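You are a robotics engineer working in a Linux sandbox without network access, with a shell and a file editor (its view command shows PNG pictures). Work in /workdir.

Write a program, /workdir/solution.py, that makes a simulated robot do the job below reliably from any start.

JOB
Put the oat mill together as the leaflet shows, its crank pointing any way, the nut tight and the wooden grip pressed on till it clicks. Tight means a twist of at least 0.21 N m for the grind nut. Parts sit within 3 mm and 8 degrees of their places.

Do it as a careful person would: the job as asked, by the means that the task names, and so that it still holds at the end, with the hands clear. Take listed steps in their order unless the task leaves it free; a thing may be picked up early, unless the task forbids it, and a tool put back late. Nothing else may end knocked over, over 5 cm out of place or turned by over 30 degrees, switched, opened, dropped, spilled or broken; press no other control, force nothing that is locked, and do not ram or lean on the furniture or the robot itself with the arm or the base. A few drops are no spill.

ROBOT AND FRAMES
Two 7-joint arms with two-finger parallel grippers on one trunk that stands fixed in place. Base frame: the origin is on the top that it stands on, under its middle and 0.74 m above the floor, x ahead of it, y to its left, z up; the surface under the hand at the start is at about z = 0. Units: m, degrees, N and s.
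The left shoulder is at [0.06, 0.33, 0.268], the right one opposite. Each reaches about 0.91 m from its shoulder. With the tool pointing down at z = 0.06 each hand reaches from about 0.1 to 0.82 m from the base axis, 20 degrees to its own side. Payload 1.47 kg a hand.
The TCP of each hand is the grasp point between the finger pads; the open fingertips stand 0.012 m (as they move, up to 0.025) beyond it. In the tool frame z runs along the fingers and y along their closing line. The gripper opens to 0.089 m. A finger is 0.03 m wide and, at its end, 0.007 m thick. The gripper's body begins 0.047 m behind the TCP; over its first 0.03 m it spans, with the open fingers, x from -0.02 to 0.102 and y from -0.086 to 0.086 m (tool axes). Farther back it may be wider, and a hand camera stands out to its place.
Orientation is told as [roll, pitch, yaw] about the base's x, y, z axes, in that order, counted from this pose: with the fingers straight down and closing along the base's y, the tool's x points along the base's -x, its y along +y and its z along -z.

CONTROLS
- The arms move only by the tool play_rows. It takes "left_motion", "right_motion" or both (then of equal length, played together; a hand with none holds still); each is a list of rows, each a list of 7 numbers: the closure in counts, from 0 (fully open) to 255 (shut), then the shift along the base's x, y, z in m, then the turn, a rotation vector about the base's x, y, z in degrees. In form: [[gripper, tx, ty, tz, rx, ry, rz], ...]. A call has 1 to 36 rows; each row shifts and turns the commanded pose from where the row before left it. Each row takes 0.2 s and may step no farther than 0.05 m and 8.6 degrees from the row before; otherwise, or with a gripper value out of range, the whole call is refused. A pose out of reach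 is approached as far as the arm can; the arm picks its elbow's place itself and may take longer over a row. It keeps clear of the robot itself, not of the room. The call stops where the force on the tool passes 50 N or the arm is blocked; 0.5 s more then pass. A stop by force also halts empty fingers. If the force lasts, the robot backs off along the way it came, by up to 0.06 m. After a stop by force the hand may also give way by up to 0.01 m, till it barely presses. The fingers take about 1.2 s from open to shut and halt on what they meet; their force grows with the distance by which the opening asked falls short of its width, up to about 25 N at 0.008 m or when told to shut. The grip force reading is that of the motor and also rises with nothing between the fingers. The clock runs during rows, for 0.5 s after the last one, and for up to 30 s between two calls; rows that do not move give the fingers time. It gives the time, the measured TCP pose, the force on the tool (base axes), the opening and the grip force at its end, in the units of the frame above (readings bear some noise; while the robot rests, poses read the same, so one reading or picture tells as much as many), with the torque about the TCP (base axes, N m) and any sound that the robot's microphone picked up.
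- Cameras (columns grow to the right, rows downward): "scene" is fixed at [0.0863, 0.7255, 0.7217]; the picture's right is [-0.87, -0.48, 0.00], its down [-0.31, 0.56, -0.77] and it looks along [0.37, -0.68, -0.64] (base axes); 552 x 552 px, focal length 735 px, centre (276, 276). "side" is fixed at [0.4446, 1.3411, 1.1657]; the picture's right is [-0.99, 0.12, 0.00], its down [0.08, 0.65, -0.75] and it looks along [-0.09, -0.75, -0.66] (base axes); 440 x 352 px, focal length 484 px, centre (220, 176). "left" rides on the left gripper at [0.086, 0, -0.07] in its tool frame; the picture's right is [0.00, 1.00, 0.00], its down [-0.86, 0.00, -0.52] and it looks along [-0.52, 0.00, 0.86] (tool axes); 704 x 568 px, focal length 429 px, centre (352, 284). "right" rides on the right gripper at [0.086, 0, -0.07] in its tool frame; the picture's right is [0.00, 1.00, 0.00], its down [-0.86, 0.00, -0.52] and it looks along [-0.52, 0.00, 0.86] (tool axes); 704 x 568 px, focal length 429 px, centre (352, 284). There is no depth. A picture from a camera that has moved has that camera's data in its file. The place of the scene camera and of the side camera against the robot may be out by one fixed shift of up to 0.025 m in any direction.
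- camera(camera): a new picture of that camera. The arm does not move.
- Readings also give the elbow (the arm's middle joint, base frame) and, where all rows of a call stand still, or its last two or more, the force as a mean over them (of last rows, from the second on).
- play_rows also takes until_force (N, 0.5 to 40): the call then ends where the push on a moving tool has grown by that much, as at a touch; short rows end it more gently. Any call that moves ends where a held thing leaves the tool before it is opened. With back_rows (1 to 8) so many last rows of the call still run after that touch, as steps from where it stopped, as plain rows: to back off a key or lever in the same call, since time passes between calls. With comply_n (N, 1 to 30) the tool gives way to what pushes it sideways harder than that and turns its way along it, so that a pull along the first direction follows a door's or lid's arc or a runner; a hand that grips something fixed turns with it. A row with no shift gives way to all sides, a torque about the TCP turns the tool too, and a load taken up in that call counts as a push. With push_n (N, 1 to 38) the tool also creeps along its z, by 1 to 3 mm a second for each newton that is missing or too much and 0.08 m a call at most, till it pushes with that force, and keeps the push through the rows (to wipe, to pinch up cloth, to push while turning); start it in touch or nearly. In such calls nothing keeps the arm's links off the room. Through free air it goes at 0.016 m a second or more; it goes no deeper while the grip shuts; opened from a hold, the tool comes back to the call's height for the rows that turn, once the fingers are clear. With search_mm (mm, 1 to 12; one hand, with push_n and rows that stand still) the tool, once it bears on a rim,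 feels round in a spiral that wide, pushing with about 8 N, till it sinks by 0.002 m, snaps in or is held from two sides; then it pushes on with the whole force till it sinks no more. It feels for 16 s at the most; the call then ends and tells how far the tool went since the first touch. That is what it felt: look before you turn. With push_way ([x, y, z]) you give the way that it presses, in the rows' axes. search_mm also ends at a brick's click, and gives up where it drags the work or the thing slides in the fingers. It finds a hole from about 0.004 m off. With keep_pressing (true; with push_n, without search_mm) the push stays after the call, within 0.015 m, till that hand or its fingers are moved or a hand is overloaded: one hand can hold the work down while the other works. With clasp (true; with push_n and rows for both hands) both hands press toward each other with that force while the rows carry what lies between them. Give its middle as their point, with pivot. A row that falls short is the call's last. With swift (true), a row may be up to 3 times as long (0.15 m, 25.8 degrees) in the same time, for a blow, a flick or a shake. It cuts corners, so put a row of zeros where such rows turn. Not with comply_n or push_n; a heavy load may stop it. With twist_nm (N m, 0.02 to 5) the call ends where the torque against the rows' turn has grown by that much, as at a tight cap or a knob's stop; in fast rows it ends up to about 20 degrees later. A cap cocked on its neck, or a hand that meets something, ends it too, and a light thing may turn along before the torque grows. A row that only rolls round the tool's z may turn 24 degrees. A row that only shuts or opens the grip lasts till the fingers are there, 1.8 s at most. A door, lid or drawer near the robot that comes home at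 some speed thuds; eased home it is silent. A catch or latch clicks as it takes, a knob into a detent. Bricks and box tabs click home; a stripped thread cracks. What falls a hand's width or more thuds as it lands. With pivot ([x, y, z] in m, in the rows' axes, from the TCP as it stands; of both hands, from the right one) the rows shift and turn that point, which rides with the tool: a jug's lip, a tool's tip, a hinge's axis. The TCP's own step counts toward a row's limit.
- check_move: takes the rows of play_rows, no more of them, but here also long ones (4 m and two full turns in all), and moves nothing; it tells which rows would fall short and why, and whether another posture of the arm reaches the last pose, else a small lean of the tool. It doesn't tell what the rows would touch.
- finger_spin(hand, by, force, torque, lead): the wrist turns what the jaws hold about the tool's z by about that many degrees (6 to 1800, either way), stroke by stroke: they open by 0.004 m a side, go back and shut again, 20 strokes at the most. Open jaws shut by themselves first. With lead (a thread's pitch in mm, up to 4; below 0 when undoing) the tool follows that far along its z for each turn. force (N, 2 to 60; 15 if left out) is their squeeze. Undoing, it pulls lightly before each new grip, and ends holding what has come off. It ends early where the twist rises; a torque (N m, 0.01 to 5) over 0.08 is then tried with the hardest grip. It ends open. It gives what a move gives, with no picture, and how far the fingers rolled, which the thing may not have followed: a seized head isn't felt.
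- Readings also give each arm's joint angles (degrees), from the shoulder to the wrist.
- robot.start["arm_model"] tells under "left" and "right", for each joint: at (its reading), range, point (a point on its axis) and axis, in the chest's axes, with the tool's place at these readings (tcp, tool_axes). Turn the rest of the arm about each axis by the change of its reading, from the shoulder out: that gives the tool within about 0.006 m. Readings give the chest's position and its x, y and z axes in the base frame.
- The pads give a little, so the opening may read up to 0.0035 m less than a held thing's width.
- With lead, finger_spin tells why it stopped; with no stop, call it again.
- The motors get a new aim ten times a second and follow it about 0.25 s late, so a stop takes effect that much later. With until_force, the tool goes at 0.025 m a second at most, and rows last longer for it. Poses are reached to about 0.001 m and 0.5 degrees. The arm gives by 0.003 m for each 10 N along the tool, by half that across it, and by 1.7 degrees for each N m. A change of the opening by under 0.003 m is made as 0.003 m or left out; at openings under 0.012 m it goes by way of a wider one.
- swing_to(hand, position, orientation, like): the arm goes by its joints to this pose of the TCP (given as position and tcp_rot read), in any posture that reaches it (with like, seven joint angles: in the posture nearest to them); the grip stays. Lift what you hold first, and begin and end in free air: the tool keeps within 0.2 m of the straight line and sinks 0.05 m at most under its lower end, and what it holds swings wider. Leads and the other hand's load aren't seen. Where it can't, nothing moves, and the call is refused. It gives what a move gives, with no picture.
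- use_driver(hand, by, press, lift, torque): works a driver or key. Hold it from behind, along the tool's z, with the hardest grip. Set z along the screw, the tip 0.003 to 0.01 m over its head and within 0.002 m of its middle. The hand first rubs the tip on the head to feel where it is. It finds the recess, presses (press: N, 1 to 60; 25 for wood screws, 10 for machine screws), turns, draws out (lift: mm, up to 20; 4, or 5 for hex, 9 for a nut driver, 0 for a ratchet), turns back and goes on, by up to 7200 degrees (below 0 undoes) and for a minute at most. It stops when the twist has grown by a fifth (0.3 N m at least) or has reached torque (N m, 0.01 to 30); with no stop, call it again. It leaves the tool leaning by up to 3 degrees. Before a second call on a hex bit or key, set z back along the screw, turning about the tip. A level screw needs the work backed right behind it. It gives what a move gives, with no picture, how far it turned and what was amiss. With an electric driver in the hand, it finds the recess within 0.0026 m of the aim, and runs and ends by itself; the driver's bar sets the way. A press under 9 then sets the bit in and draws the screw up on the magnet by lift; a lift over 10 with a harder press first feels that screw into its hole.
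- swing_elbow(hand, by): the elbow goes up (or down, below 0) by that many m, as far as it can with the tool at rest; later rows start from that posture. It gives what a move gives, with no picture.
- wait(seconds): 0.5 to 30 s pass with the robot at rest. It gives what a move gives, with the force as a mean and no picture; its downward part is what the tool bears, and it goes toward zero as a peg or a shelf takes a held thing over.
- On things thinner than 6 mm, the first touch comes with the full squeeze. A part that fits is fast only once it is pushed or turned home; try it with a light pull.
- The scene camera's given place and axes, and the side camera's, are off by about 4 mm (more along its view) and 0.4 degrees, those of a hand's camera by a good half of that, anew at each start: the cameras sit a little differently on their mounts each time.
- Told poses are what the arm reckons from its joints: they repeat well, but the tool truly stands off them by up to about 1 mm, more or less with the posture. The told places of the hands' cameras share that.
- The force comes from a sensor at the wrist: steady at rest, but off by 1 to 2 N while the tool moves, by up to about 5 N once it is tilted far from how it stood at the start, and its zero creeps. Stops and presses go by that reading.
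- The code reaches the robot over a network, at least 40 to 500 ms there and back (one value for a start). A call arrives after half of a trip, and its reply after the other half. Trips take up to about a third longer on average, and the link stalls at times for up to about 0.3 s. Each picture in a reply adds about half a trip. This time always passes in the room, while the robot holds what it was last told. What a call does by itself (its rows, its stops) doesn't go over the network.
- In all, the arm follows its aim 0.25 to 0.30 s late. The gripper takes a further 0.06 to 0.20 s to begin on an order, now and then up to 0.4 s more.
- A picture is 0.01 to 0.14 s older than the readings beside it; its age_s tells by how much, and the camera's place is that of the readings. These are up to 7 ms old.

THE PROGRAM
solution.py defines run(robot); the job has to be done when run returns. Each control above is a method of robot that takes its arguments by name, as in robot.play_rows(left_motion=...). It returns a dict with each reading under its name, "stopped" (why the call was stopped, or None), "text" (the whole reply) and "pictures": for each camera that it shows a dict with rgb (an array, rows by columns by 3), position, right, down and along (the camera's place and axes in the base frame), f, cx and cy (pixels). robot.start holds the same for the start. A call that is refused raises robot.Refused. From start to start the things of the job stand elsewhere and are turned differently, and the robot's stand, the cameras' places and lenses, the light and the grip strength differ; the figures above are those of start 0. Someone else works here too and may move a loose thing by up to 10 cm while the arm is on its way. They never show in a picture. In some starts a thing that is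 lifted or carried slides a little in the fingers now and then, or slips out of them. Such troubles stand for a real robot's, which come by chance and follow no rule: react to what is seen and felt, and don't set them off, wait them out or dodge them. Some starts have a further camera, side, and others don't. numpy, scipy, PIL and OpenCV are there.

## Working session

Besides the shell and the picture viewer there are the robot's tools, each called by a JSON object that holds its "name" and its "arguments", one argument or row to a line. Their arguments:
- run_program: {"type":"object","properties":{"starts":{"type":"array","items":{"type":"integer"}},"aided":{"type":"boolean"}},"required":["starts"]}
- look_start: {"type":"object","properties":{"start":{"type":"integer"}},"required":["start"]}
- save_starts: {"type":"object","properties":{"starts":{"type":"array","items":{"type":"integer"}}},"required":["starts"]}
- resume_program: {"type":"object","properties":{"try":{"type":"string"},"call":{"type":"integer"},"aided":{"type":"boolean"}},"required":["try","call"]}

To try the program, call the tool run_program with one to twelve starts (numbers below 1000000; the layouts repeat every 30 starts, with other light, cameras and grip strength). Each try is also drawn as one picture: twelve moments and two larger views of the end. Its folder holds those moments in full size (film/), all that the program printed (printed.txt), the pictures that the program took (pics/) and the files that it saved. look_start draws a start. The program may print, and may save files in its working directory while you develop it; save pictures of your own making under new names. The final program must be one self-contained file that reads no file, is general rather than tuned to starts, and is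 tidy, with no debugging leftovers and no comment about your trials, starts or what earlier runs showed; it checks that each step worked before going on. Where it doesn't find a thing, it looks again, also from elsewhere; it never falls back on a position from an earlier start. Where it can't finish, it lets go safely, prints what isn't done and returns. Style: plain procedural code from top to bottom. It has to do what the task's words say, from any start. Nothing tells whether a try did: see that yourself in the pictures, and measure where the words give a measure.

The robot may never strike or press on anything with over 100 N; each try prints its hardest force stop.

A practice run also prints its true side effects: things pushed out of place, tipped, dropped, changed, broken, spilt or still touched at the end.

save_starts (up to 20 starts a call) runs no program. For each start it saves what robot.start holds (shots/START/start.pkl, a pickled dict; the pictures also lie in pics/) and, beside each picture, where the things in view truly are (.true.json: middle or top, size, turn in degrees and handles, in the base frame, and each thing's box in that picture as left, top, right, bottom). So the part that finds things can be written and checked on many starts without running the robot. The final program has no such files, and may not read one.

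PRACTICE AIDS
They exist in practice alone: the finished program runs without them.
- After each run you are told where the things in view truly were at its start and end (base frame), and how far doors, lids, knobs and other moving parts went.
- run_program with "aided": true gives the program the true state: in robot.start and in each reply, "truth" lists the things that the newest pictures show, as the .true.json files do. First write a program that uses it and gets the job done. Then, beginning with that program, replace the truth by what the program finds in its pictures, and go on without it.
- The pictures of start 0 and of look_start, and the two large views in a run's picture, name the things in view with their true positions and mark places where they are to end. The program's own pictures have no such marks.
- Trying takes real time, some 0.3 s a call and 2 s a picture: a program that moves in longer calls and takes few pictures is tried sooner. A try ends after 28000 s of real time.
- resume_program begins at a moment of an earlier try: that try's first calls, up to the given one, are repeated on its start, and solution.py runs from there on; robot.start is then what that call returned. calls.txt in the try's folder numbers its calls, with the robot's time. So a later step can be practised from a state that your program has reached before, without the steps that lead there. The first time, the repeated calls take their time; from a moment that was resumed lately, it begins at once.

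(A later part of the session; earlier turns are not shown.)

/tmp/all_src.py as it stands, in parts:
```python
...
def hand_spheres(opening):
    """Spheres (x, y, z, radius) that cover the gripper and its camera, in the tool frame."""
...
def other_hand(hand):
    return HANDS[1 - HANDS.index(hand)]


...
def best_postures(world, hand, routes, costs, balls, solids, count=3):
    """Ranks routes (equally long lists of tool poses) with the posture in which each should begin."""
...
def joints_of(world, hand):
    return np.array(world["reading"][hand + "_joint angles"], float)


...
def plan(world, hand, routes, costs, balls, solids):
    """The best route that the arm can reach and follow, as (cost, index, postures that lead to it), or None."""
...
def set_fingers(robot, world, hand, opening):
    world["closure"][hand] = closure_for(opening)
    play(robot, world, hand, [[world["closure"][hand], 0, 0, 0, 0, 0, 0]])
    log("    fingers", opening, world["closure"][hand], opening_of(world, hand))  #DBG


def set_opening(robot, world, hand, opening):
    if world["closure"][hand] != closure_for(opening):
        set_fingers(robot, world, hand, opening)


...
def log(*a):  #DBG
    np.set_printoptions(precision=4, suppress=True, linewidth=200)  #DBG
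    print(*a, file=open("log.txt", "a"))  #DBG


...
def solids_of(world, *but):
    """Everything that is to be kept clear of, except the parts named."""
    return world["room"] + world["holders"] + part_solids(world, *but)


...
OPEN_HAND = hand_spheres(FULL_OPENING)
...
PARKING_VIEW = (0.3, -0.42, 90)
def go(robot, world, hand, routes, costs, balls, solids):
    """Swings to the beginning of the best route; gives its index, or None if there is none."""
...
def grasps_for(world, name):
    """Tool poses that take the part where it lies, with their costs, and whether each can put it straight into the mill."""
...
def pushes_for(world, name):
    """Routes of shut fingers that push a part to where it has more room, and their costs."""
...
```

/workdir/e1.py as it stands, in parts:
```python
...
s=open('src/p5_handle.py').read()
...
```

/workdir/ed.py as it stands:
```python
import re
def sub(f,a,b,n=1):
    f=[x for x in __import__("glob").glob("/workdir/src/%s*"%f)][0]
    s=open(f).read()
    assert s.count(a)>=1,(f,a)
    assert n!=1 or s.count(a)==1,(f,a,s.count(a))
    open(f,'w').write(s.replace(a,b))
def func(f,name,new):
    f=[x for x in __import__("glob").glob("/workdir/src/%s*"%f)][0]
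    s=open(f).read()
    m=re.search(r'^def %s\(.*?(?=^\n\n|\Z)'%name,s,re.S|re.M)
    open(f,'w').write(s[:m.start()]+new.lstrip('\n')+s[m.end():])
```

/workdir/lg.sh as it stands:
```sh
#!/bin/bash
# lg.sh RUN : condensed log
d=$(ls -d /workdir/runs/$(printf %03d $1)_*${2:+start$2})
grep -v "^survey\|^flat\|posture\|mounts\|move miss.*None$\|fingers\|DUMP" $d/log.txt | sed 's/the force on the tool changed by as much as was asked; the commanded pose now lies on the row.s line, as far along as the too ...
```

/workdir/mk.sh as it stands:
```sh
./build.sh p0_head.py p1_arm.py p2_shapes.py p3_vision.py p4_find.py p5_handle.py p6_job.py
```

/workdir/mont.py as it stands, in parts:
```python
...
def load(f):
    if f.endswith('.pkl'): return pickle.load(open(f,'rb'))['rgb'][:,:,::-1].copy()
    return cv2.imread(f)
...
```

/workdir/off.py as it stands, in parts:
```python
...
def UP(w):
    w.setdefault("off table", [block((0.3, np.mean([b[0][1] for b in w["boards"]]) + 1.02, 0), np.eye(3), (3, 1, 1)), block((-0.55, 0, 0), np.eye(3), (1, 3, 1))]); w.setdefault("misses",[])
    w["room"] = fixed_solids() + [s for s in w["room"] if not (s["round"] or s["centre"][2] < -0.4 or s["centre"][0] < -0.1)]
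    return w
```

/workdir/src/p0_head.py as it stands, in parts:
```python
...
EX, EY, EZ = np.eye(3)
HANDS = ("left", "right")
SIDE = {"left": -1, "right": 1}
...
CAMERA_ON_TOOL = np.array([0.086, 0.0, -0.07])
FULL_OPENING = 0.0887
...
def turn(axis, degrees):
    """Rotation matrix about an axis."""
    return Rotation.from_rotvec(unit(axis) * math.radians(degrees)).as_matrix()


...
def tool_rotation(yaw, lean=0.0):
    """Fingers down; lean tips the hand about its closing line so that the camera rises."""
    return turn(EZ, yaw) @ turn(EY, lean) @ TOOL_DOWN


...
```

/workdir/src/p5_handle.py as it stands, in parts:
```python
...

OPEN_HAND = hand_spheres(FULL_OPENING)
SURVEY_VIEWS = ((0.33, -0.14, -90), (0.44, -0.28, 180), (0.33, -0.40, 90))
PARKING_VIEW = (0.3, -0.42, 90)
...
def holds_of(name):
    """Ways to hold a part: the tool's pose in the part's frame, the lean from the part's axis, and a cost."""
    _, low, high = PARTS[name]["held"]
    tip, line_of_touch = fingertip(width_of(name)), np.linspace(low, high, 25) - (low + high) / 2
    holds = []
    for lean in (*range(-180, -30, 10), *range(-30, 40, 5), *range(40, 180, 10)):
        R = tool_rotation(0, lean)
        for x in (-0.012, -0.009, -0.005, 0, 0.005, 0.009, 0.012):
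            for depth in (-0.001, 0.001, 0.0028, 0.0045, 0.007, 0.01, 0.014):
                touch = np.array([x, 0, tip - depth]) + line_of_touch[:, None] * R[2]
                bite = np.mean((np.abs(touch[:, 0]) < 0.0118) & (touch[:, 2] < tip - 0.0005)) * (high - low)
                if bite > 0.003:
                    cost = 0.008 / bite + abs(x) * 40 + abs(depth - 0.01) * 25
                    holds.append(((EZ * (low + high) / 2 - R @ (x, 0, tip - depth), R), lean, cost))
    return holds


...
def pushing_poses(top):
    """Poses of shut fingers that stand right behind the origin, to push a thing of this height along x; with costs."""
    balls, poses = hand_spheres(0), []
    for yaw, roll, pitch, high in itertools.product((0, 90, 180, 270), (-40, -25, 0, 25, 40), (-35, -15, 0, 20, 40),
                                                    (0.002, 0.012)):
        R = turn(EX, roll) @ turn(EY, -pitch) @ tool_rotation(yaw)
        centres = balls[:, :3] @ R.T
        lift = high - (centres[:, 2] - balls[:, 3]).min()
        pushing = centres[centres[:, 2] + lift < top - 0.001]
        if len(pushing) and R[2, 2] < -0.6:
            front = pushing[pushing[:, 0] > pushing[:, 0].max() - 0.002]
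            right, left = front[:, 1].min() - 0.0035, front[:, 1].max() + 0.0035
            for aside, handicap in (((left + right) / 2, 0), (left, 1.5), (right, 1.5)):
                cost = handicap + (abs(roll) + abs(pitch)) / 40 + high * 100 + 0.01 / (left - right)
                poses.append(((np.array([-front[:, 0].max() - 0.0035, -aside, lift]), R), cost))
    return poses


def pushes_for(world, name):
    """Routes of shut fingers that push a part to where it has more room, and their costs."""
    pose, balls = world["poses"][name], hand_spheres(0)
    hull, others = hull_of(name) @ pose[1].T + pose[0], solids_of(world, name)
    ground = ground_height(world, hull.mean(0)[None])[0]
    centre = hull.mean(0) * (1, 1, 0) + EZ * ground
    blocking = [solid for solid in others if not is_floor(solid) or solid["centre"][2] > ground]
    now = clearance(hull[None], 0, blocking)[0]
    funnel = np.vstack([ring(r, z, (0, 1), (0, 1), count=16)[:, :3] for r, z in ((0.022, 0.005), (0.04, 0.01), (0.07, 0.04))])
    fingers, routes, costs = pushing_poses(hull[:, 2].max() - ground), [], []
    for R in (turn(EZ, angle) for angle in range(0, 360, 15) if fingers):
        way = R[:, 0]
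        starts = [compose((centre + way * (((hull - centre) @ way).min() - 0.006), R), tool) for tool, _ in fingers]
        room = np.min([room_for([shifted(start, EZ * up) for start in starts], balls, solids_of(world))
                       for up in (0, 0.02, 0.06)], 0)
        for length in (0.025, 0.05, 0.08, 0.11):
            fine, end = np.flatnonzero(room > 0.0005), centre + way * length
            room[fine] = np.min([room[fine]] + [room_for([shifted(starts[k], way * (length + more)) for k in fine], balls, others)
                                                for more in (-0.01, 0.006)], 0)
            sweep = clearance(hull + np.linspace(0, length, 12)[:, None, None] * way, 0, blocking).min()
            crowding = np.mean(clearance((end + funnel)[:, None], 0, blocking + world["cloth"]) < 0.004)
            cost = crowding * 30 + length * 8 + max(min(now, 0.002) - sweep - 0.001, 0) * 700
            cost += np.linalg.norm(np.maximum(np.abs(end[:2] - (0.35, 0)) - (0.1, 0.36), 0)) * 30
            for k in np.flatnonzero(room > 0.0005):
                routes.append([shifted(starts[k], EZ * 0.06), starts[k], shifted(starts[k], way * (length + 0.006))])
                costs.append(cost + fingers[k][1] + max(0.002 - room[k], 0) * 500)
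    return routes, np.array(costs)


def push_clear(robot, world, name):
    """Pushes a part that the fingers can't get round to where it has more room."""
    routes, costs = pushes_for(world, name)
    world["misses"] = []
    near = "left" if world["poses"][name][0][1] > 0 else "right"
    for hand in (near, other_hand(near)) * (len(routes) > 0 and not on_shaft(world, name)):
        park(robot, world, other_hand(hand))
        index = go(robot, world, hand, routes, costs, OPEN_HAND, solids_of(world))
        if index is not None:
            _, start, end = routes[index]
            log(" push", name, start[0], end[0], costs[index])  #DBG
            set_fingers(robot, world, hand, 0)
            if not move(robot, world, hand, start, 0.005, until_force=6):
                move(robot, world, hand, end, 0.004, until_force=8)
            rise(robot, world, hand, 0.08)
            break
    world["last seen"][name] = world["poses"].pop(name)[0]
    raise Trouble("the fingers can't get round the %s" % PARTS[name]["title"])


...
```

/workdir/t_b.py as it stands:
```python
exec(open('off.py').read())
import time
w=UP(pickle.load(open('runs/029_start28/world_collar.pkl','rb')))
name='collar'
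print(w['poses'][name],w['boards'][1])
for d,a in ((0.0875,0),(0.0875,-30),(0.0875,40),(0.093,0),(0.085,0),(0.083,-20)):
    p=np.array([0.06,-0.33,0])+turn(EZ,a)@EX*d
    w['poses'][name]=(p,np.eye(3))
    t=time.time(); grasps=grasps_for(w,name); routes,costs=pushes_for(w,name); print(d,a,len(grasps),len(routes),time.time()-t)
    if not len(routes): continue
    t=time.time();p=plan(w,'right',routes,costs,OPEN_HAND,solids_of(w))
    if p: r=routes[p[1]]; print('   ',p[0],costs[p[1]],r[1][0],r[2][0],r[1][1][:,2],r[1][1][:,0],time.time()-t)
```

```bash
cd /workdir && cat > e3.py <<'E'
from ed import *
sub('p5','''(((left + right) / 2, 0), (left, 1.5), (right, 1.5)):''','''(((left + right) / 2, 0), (left, 1.5), (right, 1.5), (left + 0.0035, 4), (right - 0.0035, 4)):''')
sub('p5','''(-40, -25, 0, 25, 40)''','''(-36, -20, 0, 20, 36)''')
E
python3 e3.py && ./mk.sh && python3 t_b.py; python3 - <<'E'
import glob,json
import numpy as np
# collar / nut / grip distance from the columns in all layouts
for d in sorted(glob.glob('/workdir/shots/*'),key=lambda s:int(s.split('/')[-1])):
    fs=glob.glob(d+'/pics/*.true.json')+glob.glob(d+'/*.true.json')
    T={}
    for f in fs:
        j=json.load(open(f))
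        for t in (j if isinstance(j,list) else j.get('things',[])): T[t['name']]=t
    out=[]
    for n,t in T.items():
        c=t.get('centre') or t.get('middle')
        if c is None: continue
        dd=min(np.hypot(c[0]-0.06,abs(c[1])-0.33),9)
        if dd<0.135: out.append((n,round(dd,3),round(c[2],3),t.get('tilt')))
    if out: print(d.split('/')[-1],out)
E
```

```text
(array([ 0.217 , -0.2943,  0.0065]), array([[-0.8484,  0.0041, -0.5293],
       [ 0.0006, -1.    , -0.0088],
       [-0.5294, -0.0078,  0.8484]])) (array([ 0.3433, -0.3249, -0.    ]), array([[ 1.    , -0.0021, -0.0001],
       [ 0.0021,  1.    , -0.0001],
       [ 0.0001,  0.0001,  1.    ]]))
0.0875 0 0 56 4.1901633739471436
0.0875 -30 0 47 2.6325645446777344
0.0875 40 0 47 4.391342878341675
  posture right 18.4 15.79 [ 36. -25.  -1. 168.  -7.  73. -96.] path 1
    18.395600946771538 15.789481327652934 [ 0.1622 -0.2854  0.0248] [ 0.0802 -0.2033  0.0248] [-0.4156 -0.4156 -0.809 ] [-0.7071  0.7071 -0.    ] 0.20018935203552246
0.093 0 0 269 3.7720468044281006
  posture right 11.81 9.07 [-12. -25.   5. 168.  -3.  73. -97.] path 1
    11.813350867133355 9.068571428571452 [ 0.1662 -0.3635  0.0248] [ 0.1662 -0.2475  0.0248] [-0.5878  0.     -0.809 ] [ 0.  1. -0.] 0.21175408363342285
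0.085 0 0 0 3.688225030899048
0.083 -20 0 0 2.807706356048584
1 [('white collar', np.float64(0.096), 0.005, 0)]
3 [('white collar', np.float64(0.123), 0.005, 0)]
8 [('beige runner stone', np.float64(0.133), 0.011, 0), ('white collar', np.float64(0.109), 0.011, 40)]
9 [('white collar', np.float64(0.134), 0.005, 0)]
10 [('grey bed stone', np.float64(0.134), 0.009, 0), ('white collar', np.float64(0.114), 0.01, 37)]
17 [('white collar', np.float64(0.114), 0.011, 41)]
19 [('white collar', np.float64(0.093), 0.005, 0)]
21 [('grind nut', np.float64(0.112), 0.008, 0)]
22 [('grind nut', np.float64(0.104), 0.008, 0)]
23 [('white collar', np.float64(0.116), 0.005, 0)]
29 [('white collar', np.float64(0.134), 0.005, 0)]
```

```bash
cd /workdir && cat > t_b.py <<'E'
exec(open('off.py').read())
import time
w=UP(pickle.load(open('runs/029_start28/world_collar.pkl','rb')))
name='collar'
print(joints_of(w,'left'),joints_of(w,'right'),w['parked'])
PL,PR=joints_of(w,'left'),joints_of(w,'right')
for d,a in ((0.0875,0),(0.0875,-30),(0.0875,-60),(0.0875,40),(0.0875,80),(0.09,0),(0.09,-30)):
    p=np.array([0.06,-0.33,0])+turn(EZ,a)@EX*d
    w['poses'][name]=(p,np.eye(3))
    t=time.time(); routes,costs=pushes_for(w,name); print(d,a,len(routes),time.time()-t)
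    if not len(routes): continue
    for hand in HANDS:
        o=other_hand(hand)
        x,y,yaw=PARKING_VIEW; R=tool_rotation(SIDE[o]*yaw,18)
        q=best_postures(w,o,[[(np.array([x,SIDE[o]*y,0.6])-R@CAMERA_ON_TOOL,R)]],[0],OPEN_HAND,solids_of(w))[0][2]
        w['reading'][o+'_joint angles']=q
        p=plan(w,hand,routes,costs,OPEN_HAND,solids_of(w))
        if p: r=routes[p[1]]; print('   ',hand,p[0],costs[p[1]],r[1][0],r[2][0],r[1][1][:,2],r[1][1][:,0],time.time()-t)
E
python3 t_b.py
```

```text
[  2.2 -38.1   5.3 104.5 -15.7 111.6  80.4] [  42.5  -19.8    3.8  137.4    1.5   62.2 -104.1] {'left'}
0.0875 0 56 2.5130300521850586
0.0875 -30 47 1.4333703517913818
0.0875 -60 49 1.3678560256958008
0.0875 40 47 2.5027029514312744
  posture left 18.19 15.79 [ 23.  51.  57. 108. -16.  26.  31.] path 1
    left 18.192743343298957 15.789481327652934 [ 0.1622 -0.2854  0.0248] [ 0.0802 -0.2033  0.0248] [-0.4156 -0.4156 -0.809 ] [ 0.7071 -0.7071  0.    ] 2.708836793899536
  posture right 18.51 15.79 [ 38. -25.  -4. 168.  -7.  73.  85.] path 1
    right 18.5109632294227 15.789481327652934 [ 0.1622 -0.2854  0.0248] [ 0.0802 -0.2033  0.0248] [-0.4156 -0.4156 -0.809 ] [ 0.7071 -0.7071  0.    ] 2.881470203399658
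0.0875 80 45 2.2277169227600098
  posture right 15.94 13.07 [ 82. -25.   4. 168.   7.  73.  95.] path 1
    right 15.943010125424166 13.073513919795035 [ 0.0475 -0.2192  0.0248] [ 0.1596 -0.2492  0.0248] [-0.1521 -0.5678 -0.809 ] [ 0.9659 -0.2588  0.    ] 2.6319432258605957
0.09 0 194 2.016568660736084
  posture left 16.9 14.87 [ 64.  34.   9. 106.  82.  35. 104.] path 1
    left 16.89699773212218 14.872902049096638 [ 0.1683 -0.304   0.027 ] [ 0.1683 -0.42    0.027 ] [-0.4503 -0.6428 -0.6197] [-0.3778  0.766  -0.52  ] 2.5165457725524902
  posture right 14.96 12.28 [ 21. -28. -32. 167. -17.  75.  97.] path 1
    right 14.960145158688018 12.283571428571452 [ 0.1667 -0.3635  0.0248] [ 0.1667 -0.2475  0.0248] [-0.5878  0.     -0.809 ] [-0. -1.  0.] 3.0245964527130127
0.09 -30 171 1.4366915225982666
  posture left 26.32 24.68 [ 34.  62.  54.  86. -15.  33.  28.] path 3
    left 26.321744985516297 24.679649690064444 [ 0.1741 -0.3658  0.024 ] [ 0.1521 -0.3877  0.024 ] [-0.4545 -0.4545 -0.766 ] [ 0.7071 -0.7071  0.    ] 2.4437382221221924
  posture right 15.62 12.87 [ -9. -28. -32. 167. -17.  75.  97.] path 1
    right 15.617250992891837 12.870302838353469 [ 0.1356 -0.4123  0.0248] [ 0.1936 -0.3119  0.0248] [-0.509   0.2939 -0.809 ] [-0.5   -0.866  0.   ] 2.622607469558716
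```

```bash
cd /workdir && cat > e4.py <<'E'
from ed import *
sub('p5','''        index = go(robot, world, hand, routes, costs, OPEN_HAND, solids_of(world))
        if index is not None:
            _, start, end = routes[index]
            log(" push", name, start[0], end[0], costs[index])  #DBG
            set_fingers(robot, world, hand, 0)
''','''        set_opening(robot, world, hand, 0)
        index = go(robot, world, hand, routes, costs, SHUT_HAND, solids_of(world))
        if index is not None:
            _, start, end = routes[index]
            log(" push", name, start[0], end[0], start[1][:, 2], costs[index])  #DBG
''')
sub('p5','OPEN_HAND = hand_spheres(FULL_OPENING)\n','OPEN_HAND, SHUT_HAND = hand_spheres(FULL_OPENING), hand_spheres(0)\n')
sub('p5','balls, poses = hand_spheres(0), []','balls, poses = SHUT_HAND, []')
sub('p5','pose, balls = world["poses"][name], hand_spheres(0)','pose, balls = world["poses"][name], SHUT_HAND')
E
python3 e4.py && ./mk.sh && sed -i 's/routes,costs,OPEN_HAND/routes,costs,SHUT_HAND/' t_b.py && python3 t_b.py | grep -v posture
```

```text
[  2.2 -38.1   5.3 104.5 -15.7 111.6  80.4] [  42.5  -19.8    3.8  137.4    1.5   62.2 -104.1] {'left'}
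0.0875 0 56 2.4014854431152344
    left 14.217443440696199 12.94639192424009 [ 0.1656 -0.3576  0.0267] [ 0.1656 -0.2416  0.0267] [-0.5678 -0.2588 -0.7815] [ 0.1521 -0.9659  0.2094] 2.669368267059326
    right 14.024956415608706 12.683799530439732 [ 0.1642 -0.3635  0.0248] [ 0.1642 -0.2475  0.0248] [-0.5878  0.     -0.809 ] [-0. -1.  0.] 2.8933448791503906
0.0875 -30 47 1.3082740306854248
    left 26.20563796843047 23.36807523930592 [ 0.1422 -0.3995  0.0272] [ 0.1577 -0.3727  0.0272] [-0.7038 -0.256  -0.6627] [ 0.1176  0.878  -0.464 ] 1.6783473491668701
    right 14.66994659319026 13.260482845505575 [ 0.1335 -0.4111  0.0248] [ 0.1915 -0.3106  0.0248] [-0.509   0.2939 -0.809 ] [-0.5   -0.866  0.   ] 1.893402338027954
0.0875 -60 49 1.2403416633605957
    right 15.663629281266209 14.184334008605914 [ 0.0831 -0.437   0.0248] [ 0.1575 -0.394   0.0248] [-0.2939  0.509  -0.809 ] [-0.866 -0.5    0.   ] 1.6704952716827393
0.0875 40 47 2.2502903938293457
    left 15.76900459666504 14.65203456916343 [ 0.1154 -0.2386  0.0248] [ 0.1762 -0.2994  0.0248] [-0.4156 -0.4156 -0.809 ] [ 0.7071 -0.7071  0.    ] 2.4952096939086914
    right 16.19708009327163 14.65203456916343 [ 0.1154 -0.2386  0.0248] [ 0.1762 -0.2994  0.0248] [-0.4156 -0.4156 -0.809 ] [ 0.7071 -0.7071  0.    ] 2.727818489074707
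0.0875 80 45 2.2587945461273193
    left 14.787301344167808 13.448513919795035 [ 0.0536 -0.2193  0.0267] [ 0.1657 -0.2494  0.0267] [-0.3969 -0.4814 -0.7815] [ 0.8936 -0.3969 -0.2094] 2.736337900161743
    right 14.50956141684581 13.073513919795035 [ 0.0475 -0.2192  0.0248] [ 0.1596 -0.2492  0.0248] [-0.1521 -0.5678 -0.809 ] [ 0.9659 -0.2588  0.    ] 2.9574227333068848
0.09 0 194 1.949958324432373
    left 12.200147967522335 10.870043777418685 [ 0.1646 -0.3576  0.0267] [ 0.1646 -0.2416  0.0267] [-0.5678 -0.2588 -0.7815] [ 0.1521 -0.9659  0.2094] 2.2305548191070557
    right 11.744283150782742 10.165269960374973 [ 0.1575 -0.3663  0.0248] [ 0.1876 -0.2542  0.0248] [-0.5678  0.1521 -0.809 ] [-0.2588 -0.9659  0.    ] 2.459641456604004
0.09 -30 171 1.3700387477874756
    left 22.265264293067005 19.4267751872007 [ 0.1413 -0.399   0.0272] [ 0.1568 -0.3722  0.0272] [-0.7038 -0.256  -0.6627] [ 0.1176  0.878  -0.464 ] 2.371410846710205
    right 13.094374252128276 11.4567751872007 [ 0.1368 -0.4062  0.0267] [ 0.1948 -0.3057  0.0267] [-0.6211  0.0597 -0.7815] [-0.3512 -0.9126  0.2094] 2.581336736679077
```

```bash
cd /workdir && cat > e5.py <<'E'
from ed import *
sub('p5','''(touch[:, 2] < tip - 0.0005)) * (high - low)
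                if bite > 0.003:''','''(touch[:, 2] < tip - 0.0025)) * (high - low)
                if bite > 0.002:''')
E
python3 e5.py && ./mk.sh && cat > t_d.py <<'E'
exec(open('off.py').read())
for r in ('029_start8','029_start10','029_start28','029_start9'):
  for name in ('collar','nut','crank','grip'):
    try: w=UP(pickle.load(open('runs/%s/world_%s.pkl'%(r,name),'rb')))
    except FileNotFoundError: continue
    g=grasps_for(w,name); b=min(g,key=lambda g:g['cost']) if g else None
    print(r,name,len(g),b and (round(b['cost'],2),b['kind'],b['direct']))
E
python3 t_d.py
```

```text
029_start8 collar 8 (np.float64(12.74), (180, 90, True), np.False_)
029_start8 nut 241 (np.float64(6.5), (30, 0, True), np.False_)
029_start8 crank 37 (np.float64(1.14), (0, 0, True), np.True_)
029_start8 grip 35 (np.float64(6.88), (180, 50, True), np.False_)
029_start10 collar 15 (np.float64(11.47), (195, 80, True), np.False_)
029_start10 nut 368 (np.float64(6.48), (225, 0, True), np.False_)
029_start10 crank 37 (np.float64(1.14), (0, 0, True), np.True_)
029_start10 grip 27 (np.float64(6.95), (180, 40, True), np.False_)
029_start28 collar 37 (np.float64(6.06), (30, -30, True), np.True_)
029_start28 crank 37 (np.float64(1.14), (0, 0, True), np.True_)
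029_start9 collar 88 (np.float64(2.93), (180, 5, True), np.True_)
029_start9 nut 408 (np.float64(6.66), (165, 10, True), np.False_)
029_start9 crank 34 (np.float64(1.14), (0, 0, True), np.True_)
029_start9 grip 31 (np.float64(7.36), (180, 50, True), np.False_)
```

{"name": "run_program", "arguments": {
  "starts": [19,7,11,12,13,14,17,28],
  "aided": true
}}

```text
start 19: the program ran to its end; ended at 866 s after 374 calls; force stops 0; side effects: none; picture: runs/030_start19/film.png
truly, at the start (base frame, m): mill stand middle [0.348, -0.081, 0.085], turned -104.0 degrees; flour pan middle [0.473, 0.238, 0.023], turned -18.0 degrees; grey bed stone middle [0.24, 0.167, 0.009], turned 152.0 degrees; square drive sleeve middle [0.468, -0.445, 0.044], turned -90.0 degrees; beige runner stone middle [0.318, 0.205, 0.021], turned -90.0 degrees; copper hopper middle [0.388, -0.265, 0.026], turned -96.0 degrees; black crank middle [0.468, -0.324, 0.033], turned -90.0 degrees; white collar middle [0.152, -0.345, 0.005], turned 11.0 degrees; grind nut middle [0.306, -0.385, 0.018], turned -33.0 degrees; wooden grip middle [0.308, -0.455, 0.023], turned -37.0 degrees; oat mill leaflet middle [0.651, -0.108, 0.133], turned -90.0 degrees; teal washcloth middle [0.355, -0.58, 0.023], its own corners [[0.35, -0.589, 0.003], [0.463, -0.602, 0.005], [0.404, -0.633, 0.036], [0.226, -0.607, 0.003]], 26% lying open; parts board middle [0.393, 0.175, 0.005], turned -90.0 degrees; parts board middle [0.393, -0.375, 0.013], turned -90.0 degrees
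truly, at the end (base frame, m): mill stand middle [0.348, -0.081, 0.085], turned -104.0 degrees; flour pan middle [0.348, -0.081, 0.031], turned -78.0 degrees; grey bed stone middle [0.348, -0.081, 0.065], turned -159.0 degrees; square drive sleeve middle [0.348, -0.081, 0.107], turned -37.0 degrees; beige runner stone middle [0.348, -0.081, 0.085], turned -128.0 degrees; copper hopper middle [0.348, -0.081, 0.112], turned -130.0 degrees; black crank middle [0.371, -0.098, 0.14], turned -37.0 degrees; white collar middle [0.348, -0.081, 0.148], turned -69.0 degrees; grind nut middle [0.348, -0.081, 0.16], turned -112.0 degrees; wooden grip middle [0.401, -0.121, 0.151], turned -148.0 degrees
Mishap: the fingers can't get round the white collar
The oat mill is put together.

start 7: the program ran to its end; ended at 962 s after 480 calls; force stops 0; side effects: none; picture: runs/030_start7/film.png
truly, at the start (base frame, m): mill stand middle [0.436, 0.001, 0.085], turned -4.0 degrees; flour pan middle [0.433, 0.24, 0.023], turned -170.0 degrees; grey bed stone middle [0.241, 0.278, 0.009], turned 1.0 degrees; square drive sleeve middle [0.467, -0.336, 0.044], turned -82.0 degrees; beige runner stone middle [0.318, 0.305, 0.021], turned -90.0 degrees; copper hopper middle [0.298, -0.355, 0.026], turned -10.0 degrees; black crank middle [0.45, -0.216, 0.033], turned -82.0 degrees; white collar middle [0.298, -0.217, 0.015], turned -25.0 degrees; grind nut middle [0.241, -0.24, 0.008], turned 77.0 degrees; wooden grip middle [0.4, -0.273, 0.023], turned 85.0 degrees; parts board middle [0.383, -0.277, 0.013], turned -82.0 degrees; parts board middle [0.393, 0.275, 0.005], turned -90.0 degrees; oat mill leaflet middle [0.637, -0.027, 0.133], turned -90.0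 degrees
truly, at the end (base frame, m): mill stand middle [0.436, 0.001, 0.085], turned -4.0 degrees; flour pan middle [0.436, 0.001, 0.031], turned 141.0 degrees; grey bed stone middle [0.437, 0.001, 0.065], turned 46.0 degrees; square drive sleeve middle [0.437, 0.001, 0.108], turned -30.0 degrees; beige runner stone middle [0.437, 0.001, 0.085], turned -119.0 degrees; copper hopper middle [0.436, 0.001, 0.112], turned 60.0 degrees; black crank middle [0.462, -0.015, 0.14], turned -31.0 degrees; white collar middle [0.436, 0.001, 0.148], turned -25.0 degrees; grind nut middle [0.436, 0.001, 0.16], turned -42.0 degrees; wooden grip middle [0.494, -0.034, 0.151], turned -176.0 degrees
Mishap: the square drive sleeve is not in the fingers
Mishap: the white collar is not in the fingers
The oat mill is put together.

start 11: the program ran to its end; ended at 842 s after 408 calls; force stops 0; side effects: none; picture: runs/030_start11/film.png
truly, at the start (base frame, m): mill stand middle [0.344, -0.071, 0.085], turned 96.0 degrees; flour pan middle [0.431, 0.265, 0.023], turned 86.0 degrees; grey bed stone middle [0.261, 0.157, 0.019], turned -123.0 degrees; square drive sleeve middle [0.418, -0.397, 0.044], turned -93.0 degrees; beige runner stone middle [0.228, 0.255, 0.021], turned 42.0 degrees; copper hopper middle [0.349, -0.431, 0.026], turned 107.0 degrees; black crank middle [0.425, -0.276, 0.033], turned -93.0 degrees; white collar middle [0.262, -0.367, 0.015], turned 103.0 degrees; grind nut middle [0.221, -0.26, 0.012], turned -83.0 degrees; wooden grip middle [0.505, -0.358, 0.013], turned 28.0 degrees; parts board middle [0.347, -0.322, 0.013], turned -93.0 degrees; teal washcloth middle [0.305, -0.53, 0.023], its own corners [[0.3, -0.539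, 0.003], [0.413, -0.552, 0.005], [0.354, -0.583, 0.036], [0.176, -0.557, 0.003]], 26% lying open; oat mill leaflet middle [0.593, -0.05, 0.133], turned -90.0 degrees; parts board middle [0.347, 0.212, 0.005], turned -87.0 degrees
truly, at the end (base frame, m): mill stand middle [0.344, -0.071, 0.085], turned 96.0 degrees; flour pan middle [0.344, -0.071, 0.031], turned 27.0 degrees; grey bed stone middle [0.344, -0.071, 0.065], turned 147.0 degrees; square drive sleeve middle [0.344, -0.07, 0.108], turned -46.0 degrees; beige runner stone middle [0.344, -0.071, 0.085], turned 45.0 degrees; copper hopper middle [0.344, -0.07, 0.112], turned -136.0 degrees; black crank middle [0.365, -0.091, 0.14], turned -46.0 degrees; white collar middle [0.344, -0.071, 0.148], turned 28.0 degrees; grind nut middle [0.344, -0.071, 0.16], turned -129.0 degrees; wooden grip middle [0.391, -0.118, 0.151], turned -176.0 degrees
The oat mill is put together.

start 12: the program ran to its end; ended at 939 s after 375 calls; force stops 0; side effects: none; picture: runs/030_start12/film.png
truly, at the start (base frame, m): mill stand middle [0.337, 0.199, 0.085], turned 109.0 degrees; flour pan middle [0.408, 0.457, 0.023], turned 91.0 degrees; grey bed stone middle [0.273, 0.355, 0.019], turned -90.0 degrees; square drive sleeve middle [0.418, -0.195, 0.044], turned -90.0 degrees; beige runner stone middle [0.191, 0.37, 0.011], turned -34.0 degrees; copper hopper middle [0.284, -0.107, 0.026], turned 2.0 degrees; black crank middle [0.418, -0.074, 0.033], turned -90.0 degrees; white collar middle [0.194, -0.052, 0.005], turned -147.0 degrees; grind nut middle [0.201, -0.167, 0.008], turned 159.0 degrees; wooden grip middle [0.486, -0.162, 0.013], turned 15.0 degrees; oat mill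 leaflet middle [0.598, 0.201, 0.133], turned -90.0 degrees; parts board middle [0.343, -0.125, 0.013], turned -90.0 degrees; parts board middle [0.343, 0.425, 0.005], turned -90.0 degrees; teal washcloth middle [0.305, -0.33, 0.023], its own corners [[0.3, -0.339, 0.003], [0.413, -0.352, 0.005], [0.354, -0.383, 0.036], [0.176, -0.357, 0.003]], 26% lying open
truly, at the end (base frame, m): mill stand middle [0.337, 0.199, 0.085], turned 109.0 degrees; flour pan middle [0.336, 0.2, 0.031], turned 46.0 degrees; grey bed stone middle [0.337, 0.199, 0.065], turned -75.0 degrees; square drive sleeve middle [0.337, 0.2, 0.108], turned 48.0 degrees; beige runner stone middle [0.338, 0.2, 0.085], turned -130.0 degrees; copper hopper middle [0.337, 0.2, 0.112], turned 47.0 degrees; black crank middle [0.317, 0.178, 0.14], turned -133.0 degrees; white collar middle [0.337, 0.2, 0.148], turned -134.0 degrees; grind nut middle [0.337, 0.199, 0.16], turned -74.0 degrees; wooden grip middle [0.292, 0.151, 0.151], turned 106.0 degrees
The oat mill is put together.

start 13: the program ran to its end; ended at 816 s after 339 calls; force stops 0; side effects: none; picture: runs/030_start13/film.png
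truly, at the start (base frame, m): mill stand middle [0.343, -0.068, 0.085], turned -96.0 degrees; flour pan middle [0.434, 0.266, 0.023], turned -123.0 degrees; grey bed stone middle [0.223, 0.138, 0.019], turned 47.0 degrees; square drive sleeve middle [0.418, -0.395, 0.044], turned -90.0 degrees; beige runner stone middle [0.214, 0.249, 0.018], turned -138.0 degrees; copper hopper middle [0.27, -0.235, 0.026], turned 78.0 degrees; black crank middle [0.418, -0.274, 0.033], turned -90.0 degrees; white collar middle [0.257, -0.369, 0.015], turned -116.0 degrees; grind nut middle [0.191, -0.296, 0.008], turned -121.0 degrees; wooden grip middle [0.369, -0.304, 0.023], turned -116.0 degrees; oat mill leaflet middle [0.587, -0.044, 0.133], turned -90.0 degrees; parts board middle [0.345, 0.223, 0.005], turned -94.0 degrees; parts board middle [0.343, -0.325, 0.013], turned -90.0 degrees; teal washcloth middle [0.305, -0.53, 0.023], its own corners [[0.3, -0.539, 0.003], [0.413, -0.552, 0.005], [0.354, -0.583, 0.036], [0.176, -0.557, 0.003]], 26% lying open
truly, at the end (base frame, m): mill stand middle [0.343, -0.068, 0.085], turned -96.0 degrees; flour pan middle [0.344, -0.068, 0.031], turned 178.0 degrees; grey bed stone middle [0.343, -0.068, 0.065], turned -13.0 degrees; square drive sleeve middle [0.343, -0.068, 0.108], turned -30.0 degrees; beige runner stone middle [0.343, -0.069, 0.085], turned 60.0 degrees; copper hopper middle [0.343, -0.068, 0.112], turned -31.0 degrees; black crank middle [0.368, -0.082, 0.14], turned -30.0 degrees; white collar middle [0.343, -0.068, 0.148], turned 153.0 degrees; grind nut middle [0.343, -0.068, 0.16], turned 180.0 degrees; wooden grip middle [0.363, -0.303, 0.023], turned 176.0 degrees
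Mishap: the fingers can't get round the wooden grip
Mishap: the fingers can't get round the wooden grip
Mishap: the fingers can't get round the wooden grip
Mishap: the fingers can't get round the wooden grip
Mishap: the fingers can't get round the wooden grip
Mishap: the fingers can't get round the wooden grip
Stopped, as the fingers can't get round the wooden grip. Not done: wooden grip.

start 14: the program ran to its end; ended at 801 s after 371 calls; force stops 0; side effects: none; picture: runs/030_start14/film.png
truly, at the start (base frame, m): mill stand middle [0.381, -0.047, 0.085], turned 95.0 degrees; flour pan middle [0.435, 0.2, 0.023], turned -106.0 degrees; grey bed stone middle [0.294, 0.217, 0.019], turned -166.0 degrees; square drive sleeve middle [0.484, -0.366, 0.044], turned -87.0 degrees; beige runner stone middle [0.265, 0.316, 0.019], turned 125.0 degrees; copper hopper middle [0.388, -0.272, 0.026], turned -174.0 degrees; black crank middle [0.478, -0.245, 0.033], turned -87.0 degrees; white collar middle [0.242, -0.259, 0.005], turned -49.0 degrees; grind nut middle [0.22, -0.209, 0.008], turned -4.0 degrees; wooden grip middle [0.414, -0.395, 0.023], turned -111.0 degrees; parts board middle [0.392, 0.263, 0.005], turned -92.0 degrees; parts board middle [0.406, -0.3, 0.013], turned -87.0 degrees; oat mill leaflet middle [0.648, -0.003, 0.133], turned -91.0 degrees; teal washcloth middle [0.355, -0.48, 0.023], its own corners [[0.35, -0.489, 0.003], [0.463, -0.502, 0.005], [0.404, -0.533, 0.036], [0.226, -0.507, 0.003]], 26% lying open
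truly, at the end (base frame, m): mill stand middle [0.381, -0.047, 0.085], turned 95.0 degrees; flour pan middle [0.381, -0.047, 0.031], turned -135.0 degrees; grey bed stone middle [0.382, -0.046, 0.065], turned 135.0 degrees; square drive sleeve middle [0.382, -0.047, 0.107], turned -42.0 degrees; beige runner stone middle [0.382, -0.047, 0.085], turned 137.0 degrees; copper hopper middle [0.382, -0.047, 0.112], turned -134.0 degrees; black crank middle [0.404, -0.066, 0.14], turned -42.0 degrees; white collar middle [0.381, -0.046, 0.148], turned 97.0 degrees; grind nut middle [0.381, -0.047, 0.16], turned 45.0 degrees; wooden grip middle [0.431, -0.091, 0.151], turned -39.0 degrees
The oat mill is put together.

start 17: the program ran to its end; ended at 1018 s after 458 calls; force stops 0; side effects: none; picture: runs/030_start17/film.png
truly, at the start (base frame, m): mill stand middle [0.282, -0.097, 0.085], turned 140.0 degrees; flour pan middle [0.37, 0.23, 0.023], turned 39.0 degrees; grey bed stone middle [0.208, 0.092, 0.019], turned -136.0 degrees; square drive sleeve middle [0.368, -0.445, 0.044], turned -90.0 degrees; beige runner stone middle [0.133, 0.211, 0.011], turned -107.0 degrees; copper hopper middle [0.272, -0.472, 0.026], turned 146.0 degrees; black crank middle [0.368, -0.324, 0.033], turned -90.0 degrees; white collar middle [0.168, -0.365, 0.011], turned 82.0 degrees; grind nut middle [0.217, -0.368, 0.018], turned 75.0 degrees; wooden grip middle [0.226, -0.275, 0.023], turned 155.0 degrees; oat mill leaflet middle [0.543, -0.1, 0.133], turned -90.0 degrees; parts board middle [0.293, -0.375, 0.013], turned -90.0 degrees; teal washcloth middle [0.255, -0.58, 0.023], its own corners [[0.25, -0.589, 0.003], [0.363, -0.602, 0.005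], [0.304, -0.633, 0.036], [0.126, -0.607, 0.003]], 26% lying open; parts board middle [0.289, 0.181, 0.005], turned -82.0 degrees
truly, at the end (base frame, m): mill stand middle [0.282, -0.097, 0.085], turned 140.0 degrees; flour pan middle [0.283, -0.098, 0.031], turned -22.0 degrees; grey bed stone middle [0.283, -0.097, 0.065], turned -167.0 degrees; square drive sleeve middle [0.283, -0.097, 0.108], turned -17.0 degrees; beige runner stone middle [0.283, -0.097, 0.085], turned -15.0 degrees; copper hopper middle [0.284, -0.096, 0.112], turned -107.0 degrees; black crank middle [0.311, -0.105, 0.141], turned -18.0 degrees; white collar middle [-0.006, -0.473, 0.005], turned 52.0 degrees; grind nut middle [0.217, -0.368, 0.018], turned 75.0 degrees; wooden grip middle [0.22, -0.276, 0.023], turned -175.0 degrees
Mishap: the fingers can't get round the white collar
Mishap: the fingers can't get round the white collar
Mishap: the fingers can't get round the white collar
Mishap: the fingers can't get round the white collar
Mishap: the fingers can't get round the white collar
Mishap: the fingers can't get round the white collar
Stopped, as the fingers can't get round the white collar. Not done: white collar, grind nut, wooden grip.

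start 28: the program ran to its end; ended at 883 s after 415 calls; force stops 0; side effects: none; picture: runs/030_start28/film.png
truly, at the start (base frame, m): mill stand middle [0.313, -0.064, 0.085], turned 3.0 degrees; flour pan middle [0.445, 0.286, 0.023], turned 157.0 degrees; grey bed stone middle [0.189, 0.208, 0.009], turned -123.0 degrees; square drive sleeve middle [0.418, -0.395, 0.044], turned -90.0 degrees; beige runner stone middle [0.272, 0.253, 0.021], turned -91.0 degrees; copper hopper middle [0.34, -0.294, 0.026], turned 73.0 degrees; black crank middle [0.418, -0.274, 0.033], turned -90.0 degrees; white collar middle [0.214, -0.294, 0.01], turned -158.0 degrees; grind nut middle [0.262, -0.344, 0.018], turned -135.0 degrees; wooden grip middle [0.276, -0.406, 0.023], turned 22.0 degrees; oat mill leaflet middle [0.588, -0.025, 0.133], turned -89.0 degrees; parts board middle [0.347, 0.221, 0.005], turned -91.0 degrees; parts board middle [0.343, -0.325, 0.013], turned -90.0 degrees; teal washcloth middle [0.305, -0.53, 0.023], its own corners [[0.3, -0.539, 0.003], [0.413, -0.552, 0.005], [0.354, -0.583, 0.036], [0.176, -0.557, 0.003]], 26% lying open
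truly, at the end (base frame, m): mill stand middle [0.313, -0.064, 0.085], turned 3.0 degrees; flour pan middle [0.314, -0.064, 0.031], turned 97.0 degrees; grey bed stone middle [0.313, -0.065, 0.065], turned -67.0 degrees; square drive sleeve middle [0.312, -0.063, 0.108], turned -31.0 degrees; beige runner stone middle [0.313, -0.064, 0.085], turned 61.0 degrees; copper hopper middle [0.312, -0.063, 0.112], turned 60.0 degrees; black crank middle [0.337, -0.078, 0.14], turned -32.0 degrees; white collar middle [0.312, -0.064, 0.148], turned -43.0 degrees; grind nut middle [0.313, -0.064, 0.16], turned 162.0 degrees; wooden grip middle [0.369, -0.098, 0.151], turned -81.0 degrees
Mishap: there is no place for the wooden grip
The oat mill is put together.
```

```bash
cd /workdir && W=210 ./lg.sh 30 13 | sed -n '/===== grip/,$p' | grep -v "picture\|lower\|in hand\|fitting room" | head -60; echo; W=210 ./lg.sh 30 17 | sed -n '/===== collar/,$p' | grep -v "picture\|lower\|in hand\|fitting room\|on shaft\|mill" | head -70
```

```text
===== grip t 691.5
 mill [(1.04, array([-0.6, -1.9, 0. ])), (0.23, array([ 9.2, 40.4, -0. ]))]
 on shaft [(0.0, 135.0), (0.0, 135.0)]
find again grip left 0.86 (array([0.649, 0.023, 0.011]), array([-0.59, -0.8 , 0.14])) ERR [276.9 313.2 -9.6] tilt 81/82
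 mill [(1.03, array([ 0.2, -0.1, 0. ])), (0.25, array([ 6.5, 41. , -0. ]))]
 on shaft [(0.0, 135.0), (0.0, 135.0)]
find again grip left 0.81 (array([0.65 , 0.023, 0.011]), array([-0.59, -0.8 , 0.14])) ERR [277.4 312.9 -9.6] tilt 81/82
 mill [(1.03, array([-0.1, -0.3, 0. ])), (0.25, array([ 6.3, 41.2, -0. ]))]
 on shaft [(0.0, 135.0), (0.0, 135.0)]
find again grip left 0.86 (array([0.65 , 0.022, 0.011]), array([-0.58, -0.8 , 0.14])) ERR [277.8 312.6 -9.6] tilt 81/82
 mill [(1.03, array([-0.1, 0.2, 0. ])), (0.23, array([ 6. , 41.4, -0. ]))]
 on shaft [(0.0, 135.0), (0.0, 135.0)]
find again grip left 0.86 (array([0.649, 0.023, 0.011]), array([-0.58, -0.81, 0.14])) ERR [277.1 312.8 -9.6] tilt 81/82
 mill [(1.04, array([ 0.1, -0.1, 0. ])), (0.24, array([ 6.3, 41.5, -0. ]))]
 on shaft [(0.0, 135.0), (0.0, 135.0)]
find again grip left 0.84 (array([0.65 , 0.022, 0.011]), array([-0.58, -0.8 , 0.14])) ERR [277.6 312.6 -9.6] tilt 81/82
 mill [(1.04, array([0.1, 0.3, 0. ])), (0.19, array([ 9.1, 45.1, -0. ]))]
 on shaft [(0.0, 135.0), (0.0, 135.0)]
find again grip left 0.84 (array([0.65 , 0.022, 0.011]), array([-0.57, -0.81, 0.14])) ERR [277.8 312.4 -9.6] tilt 81/82

===== collar t 426.4
 look at collar 0.95 [ 170.3 -364.6 7.8] [-0.65 0. 0.76] -180.0 moved 1.0 ERR [0.4 0.4 0.3] tilt 40/41
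 grasp collar right (345, -70, True) direct False 12.52 of 10 total 14.16 [-40. -36. 14. 166. 6. 81. -25.] 0.0887
 look at collar 0.96 [ 170.4 -364.6 7.7] [-0.65 -0.01 0.76] -180.0 moved 0.2 ERR [0.4 0.3 0.1] tilt 40/41
 look at collar 0.97 [ 170.2 -364.4 7.8] [-0.64 -0. 0.77] -180.0 moved 0.3 ERR [0.3 0.6 0.2] tilt 39/41
 grasp collar right (0, -80, True) direct False 14.48 of 9 total 16.08 [-40. -30. 34. 162. 6. 83. -19.] 0.0887
 look at collar 1.01 [ 170.1 -364.6 7.8] [-0.63 0.01 0.77] -180.0 moved 0.2 ERR [0.3 0.4 0.3] tilt 39/41
 look at collar 0.81 [ 170.2 -364.6 7.8] [-0.64 -0. 0.77] -180.0 moved 0.1 ERR [78.3 56.4 6.2] tilt 39/0
 look at collar 0.68 [ 171.8 -365.5 7.7] [-0.54 -0.1 0.83] 179.8 moved 2.5 ERR [80.4 55. 6.5] tilt 33/0
 look at collar 0.93 [ 88.3 -421.9 0. ] [0. 0. 1.] 89.3 moved 98.7 ERR [-0.7 -0.9 -0.5] tilt 0/0
 push collar [ 0.1222 -0.4135 0.0248] [ 0.0217 -0.4715 0.0248] [-0.2939 0.509 -0.809 ] 12.585143268681936
find again collar right 0.6 (array([ 0.132, -0.329, 0.009]), array([-0.79, 0.01, 0.62])) ERR [134.5 143.7 7.2] tilt 51/0
find again collar left 0.6 (array([0.133, 0.334, 0.009]), array([-0.78, -0.01, 0.62])) ERR [135.9 806.5 7.2] tilt 51/0
find again collar left 0.59 (array([0.132, 0.343, 0.009]), array([-0.78, -0.12, 0.62])) ERR [134.9 815.6 7.2] tilt 52/0
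find again collar right 0.69 (array([ 0.631, -0.369, 0.009]), array([0.79, 0.04, 0.61])) ERR [640.2 104. 7.2] tilt 52/0
 push collar [ 0.61 -0.4012 0.0297] [ 0.61 -0.3702 0.0297] [ 0.5523 0.342 -0.7602] 25.895885260956472
find again collar right 0.6 (array([ 0.132, -0.333, 0.009]), array([-0.78, 0.03, 0.62])) ERR [134.8 140.3 7.2] tilt 51/0
find again collar left 0.61 (array([0.133, 0.342, 0.009]), array([-0.78, -0.09, 0.62])) ERR [135. 814.4 7.2] tilt 51/0
find again collar left 0.59 (array([0.132, 0.318, 0.01 ]), array([-0.79, 0.17, 0.59])) ERR [134.7 791.3 7.2] tilt 53/0
find again collar right 0.59 (array([0.132, 0.318, 0.01 ]), array([-0.79, 0.17, 0.59])) ERR [134.7 791.3 7.2] tilt 53/0
find again collar left 0.61 (array([0.436, 0.1 , 0.015]), array([-0.93, 0.11, -0.36])) ERR [438.1 574. 7.9] tilt 111/0
find again collar right 0.61 (array([0.436, 0.1 , 0.015]), array([-0.93, 0.11, -0.36])) ERR [438.1 574. 7.9] tilt 111/0
 look at collar 0.82 [442. 3.7 10.2] [-0.85 -0.01 0.52] -179.9 moved 97.5 ERR [444.1 476.7 7.6] tilt 58/0
 look at collar 0.46 [441.8 17.5 10.1] [-0.83 -0.02 0.55] 179.9 moved 13.8 ERR [444.1 490.4 7.6] tilt 56/0
 look at collar 0.62 [426.5 -7.6 8.2] [ 0.67 -0.16 0.73] -0.3 moved 14.8 ERR [435.5 464.7 6.4] tilt 43/0
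 grasp collar right (0, -30, True) direct True 4.83 of 34 total 5.48 [ -17. 23. 55. 118. -7. 53. -133.] 0.0887
 look at collar 0.61 [438.4 -11.8 14.7] [-0.87 0.09 -0.47] -0.2 moved 5.9 ERR [440.5 461.6 7.6] tilt 118/0
 look at collar 0.74 [461.5 117.3 10.1] [-0.84 0.07 0.54] -179.3 moved 131.1 ERR [463.7 590.6 7.6] tilt 57/0
 look at collar 0.51 [461.9 116.3 10.2] [-0.84 0.15 0.52] -179.0 moved 0.8 ERR [464.1 589.9 7.5] tilt 58/0
 look at collar 0.7 [443. 109.5 10. ] [ 0.84 -0.06 0.54] 0.4 moved 13.8 ERR [452.7 582.2 7.4] tilt 57/0
 grasp collar left (345, -50, True) direct False 11.45 of 3 total 13.8 [ 42. 36. -33. 95. -147. -65. -15.] 0.0887
 look at collar 0.64 [443.4 121. 10.5] [ 0.88 -0.11 0.46] 0.8 moved 11.3 ERR [453.4 593.5 7.6] tilt 62/0
 look at collar 0.59 [443.7 122.8 11. ] [ 0.91 -0.04 0.42] 1.6 moved 2.2 ERR [453.8 595.6 7.8] tilt 65/0
 move miss [-0.1 -0.5 1.5 -0.2 0.1 -0.2] r2: the arm was blocked; the commanded pose is now the measured 
 at grasp r2: the arm was blocked 0.2 0.8 [ 0.6 -0.6 0.4]
 look at collar 0.77 [464.1 163. 9.6] [ 0.8 -0.03 0.6 ] 0.3 moved 44.8 ERR [473.7 635.9 7.3] tilt 53/0
 look at collar 0.59 [586.5 96.1 12. ] [0.02 1. 0.01] 89.4 moved 134.2 ERR [592.6 573.6 7.1] tilt 89/0
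 look at collar 0.62 [470.5 192. 11. ] [-0.92 0.03 0.4 ] 180.0 moved 29.3 ERR [472.4 665.1 7.8] tilt 66/0
 grasp collar left (180, 25, True) direct True 3.97 of 120 total 6.34 [ 88. -28. -71. 156. -111. 33. -71.] 0.0887
 look at collar 0.42 [469.4 200.8 10.8] [-0.91 -0.01 0.42] -179.2 moved 8.7 ERR [471.3 673.8 7.7] tilt 65/0
 look at collar 0.65 [451.5 177.9 8.4] [0.7 0. 0.72] 0.0 moved 18.5 ERR [460.6 650.9 6.6] tilt 44/0
 look at collar 0.74 [462.1 165.3 10.2] [ 0.85 -0.01 0.52] 0.1 moved 17.0 ERR [472. 638.3 7.6] tilt 58/0
 look at collar 0.49 [462.2 164.7 10.4] [ 0.88 -0.02 0.47] 0.1 moved 0.7 ERR [472.2 637.7 7.5] tilt 62/0
 look at collar 0.59 [470.4 177.7 10. ] [-0.83 0.02 0.56] 179.3 moved 12.5 ERR [472.6 650.8 7.5] tilt 56/0
 grasp collar left (0, -15, True) direct True 3.9 of 73 total 6.76 [ 91. -24. -71. 154. -109. 32. 111.] 0.0887
 look at collar 0.44 [470.4 178. 9.9] [-0.82 -0.01 0.57] 179.4 moved 0.2 ERR [472.7 651. 7.4] tilt 55/0
 look at collar 0.57 [466.4 164.9 12.1] [-0.99 0.04 0.11] 178.9 moved 13.8 ERR [468. 638. 7.6] tilt 83/0
 move miss [-0.2 -0.7 6. 0. 0.1 -0. ] r7: the force on the tool changed by as much as was asked; the c
 at grasp r7: TOUCH 0.24 1.2 [-1.5 0. 0.6]
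 look at collar 0.56 [472. 165.1 10. ] [-0.84 -0.01 0.55] 179.7 moved 6.2 ERR [474.2 638.1 7.4] tilt 56/0
swing off None [ 21.6262 -1.0339 -21.3931 132.7572 4.8775 47.219 -63.4969] [ 42.3 -1.2 -42. 132.6 4.6 47.3 -63.4]
 look at collar 0.55 [579.1 45.6 13.2] [ 0.23 0.96 -0.15] -104.9 moved 160.6 ERR [586.1 522.9 7.5] tilt 98/0
 look at collar 0.71 [438.5 103.2 11.9] [-0.2 -0.97 0.16] -103.6 moved 73.0 ERR [443.6 571.9 7.6] tilt 80/0
 push collar [0.4287 0.0655 0.0296] [0.4587 0.1776 0.0296] [ 0.0885 0.3304 -0.9397] 2.900111992835766
 move miss [ 0.6 0.1 6.5 -0. 0. -0. ] r13: the force on the tool changed by as much as was asked; the 
find again collar left 0.73 (array([0.613, 0.107, 0.01 ]), array([0.82, 0.05, 0.57])) ERR [622.5 579.8 7.4] tilt 55/0
 push collar [0.6115 0.1514 0.027 ] [0.6115 0.1204 0.027 ] [ 0.4503 -0.6428 -0.6197] 24.026580611192163
```

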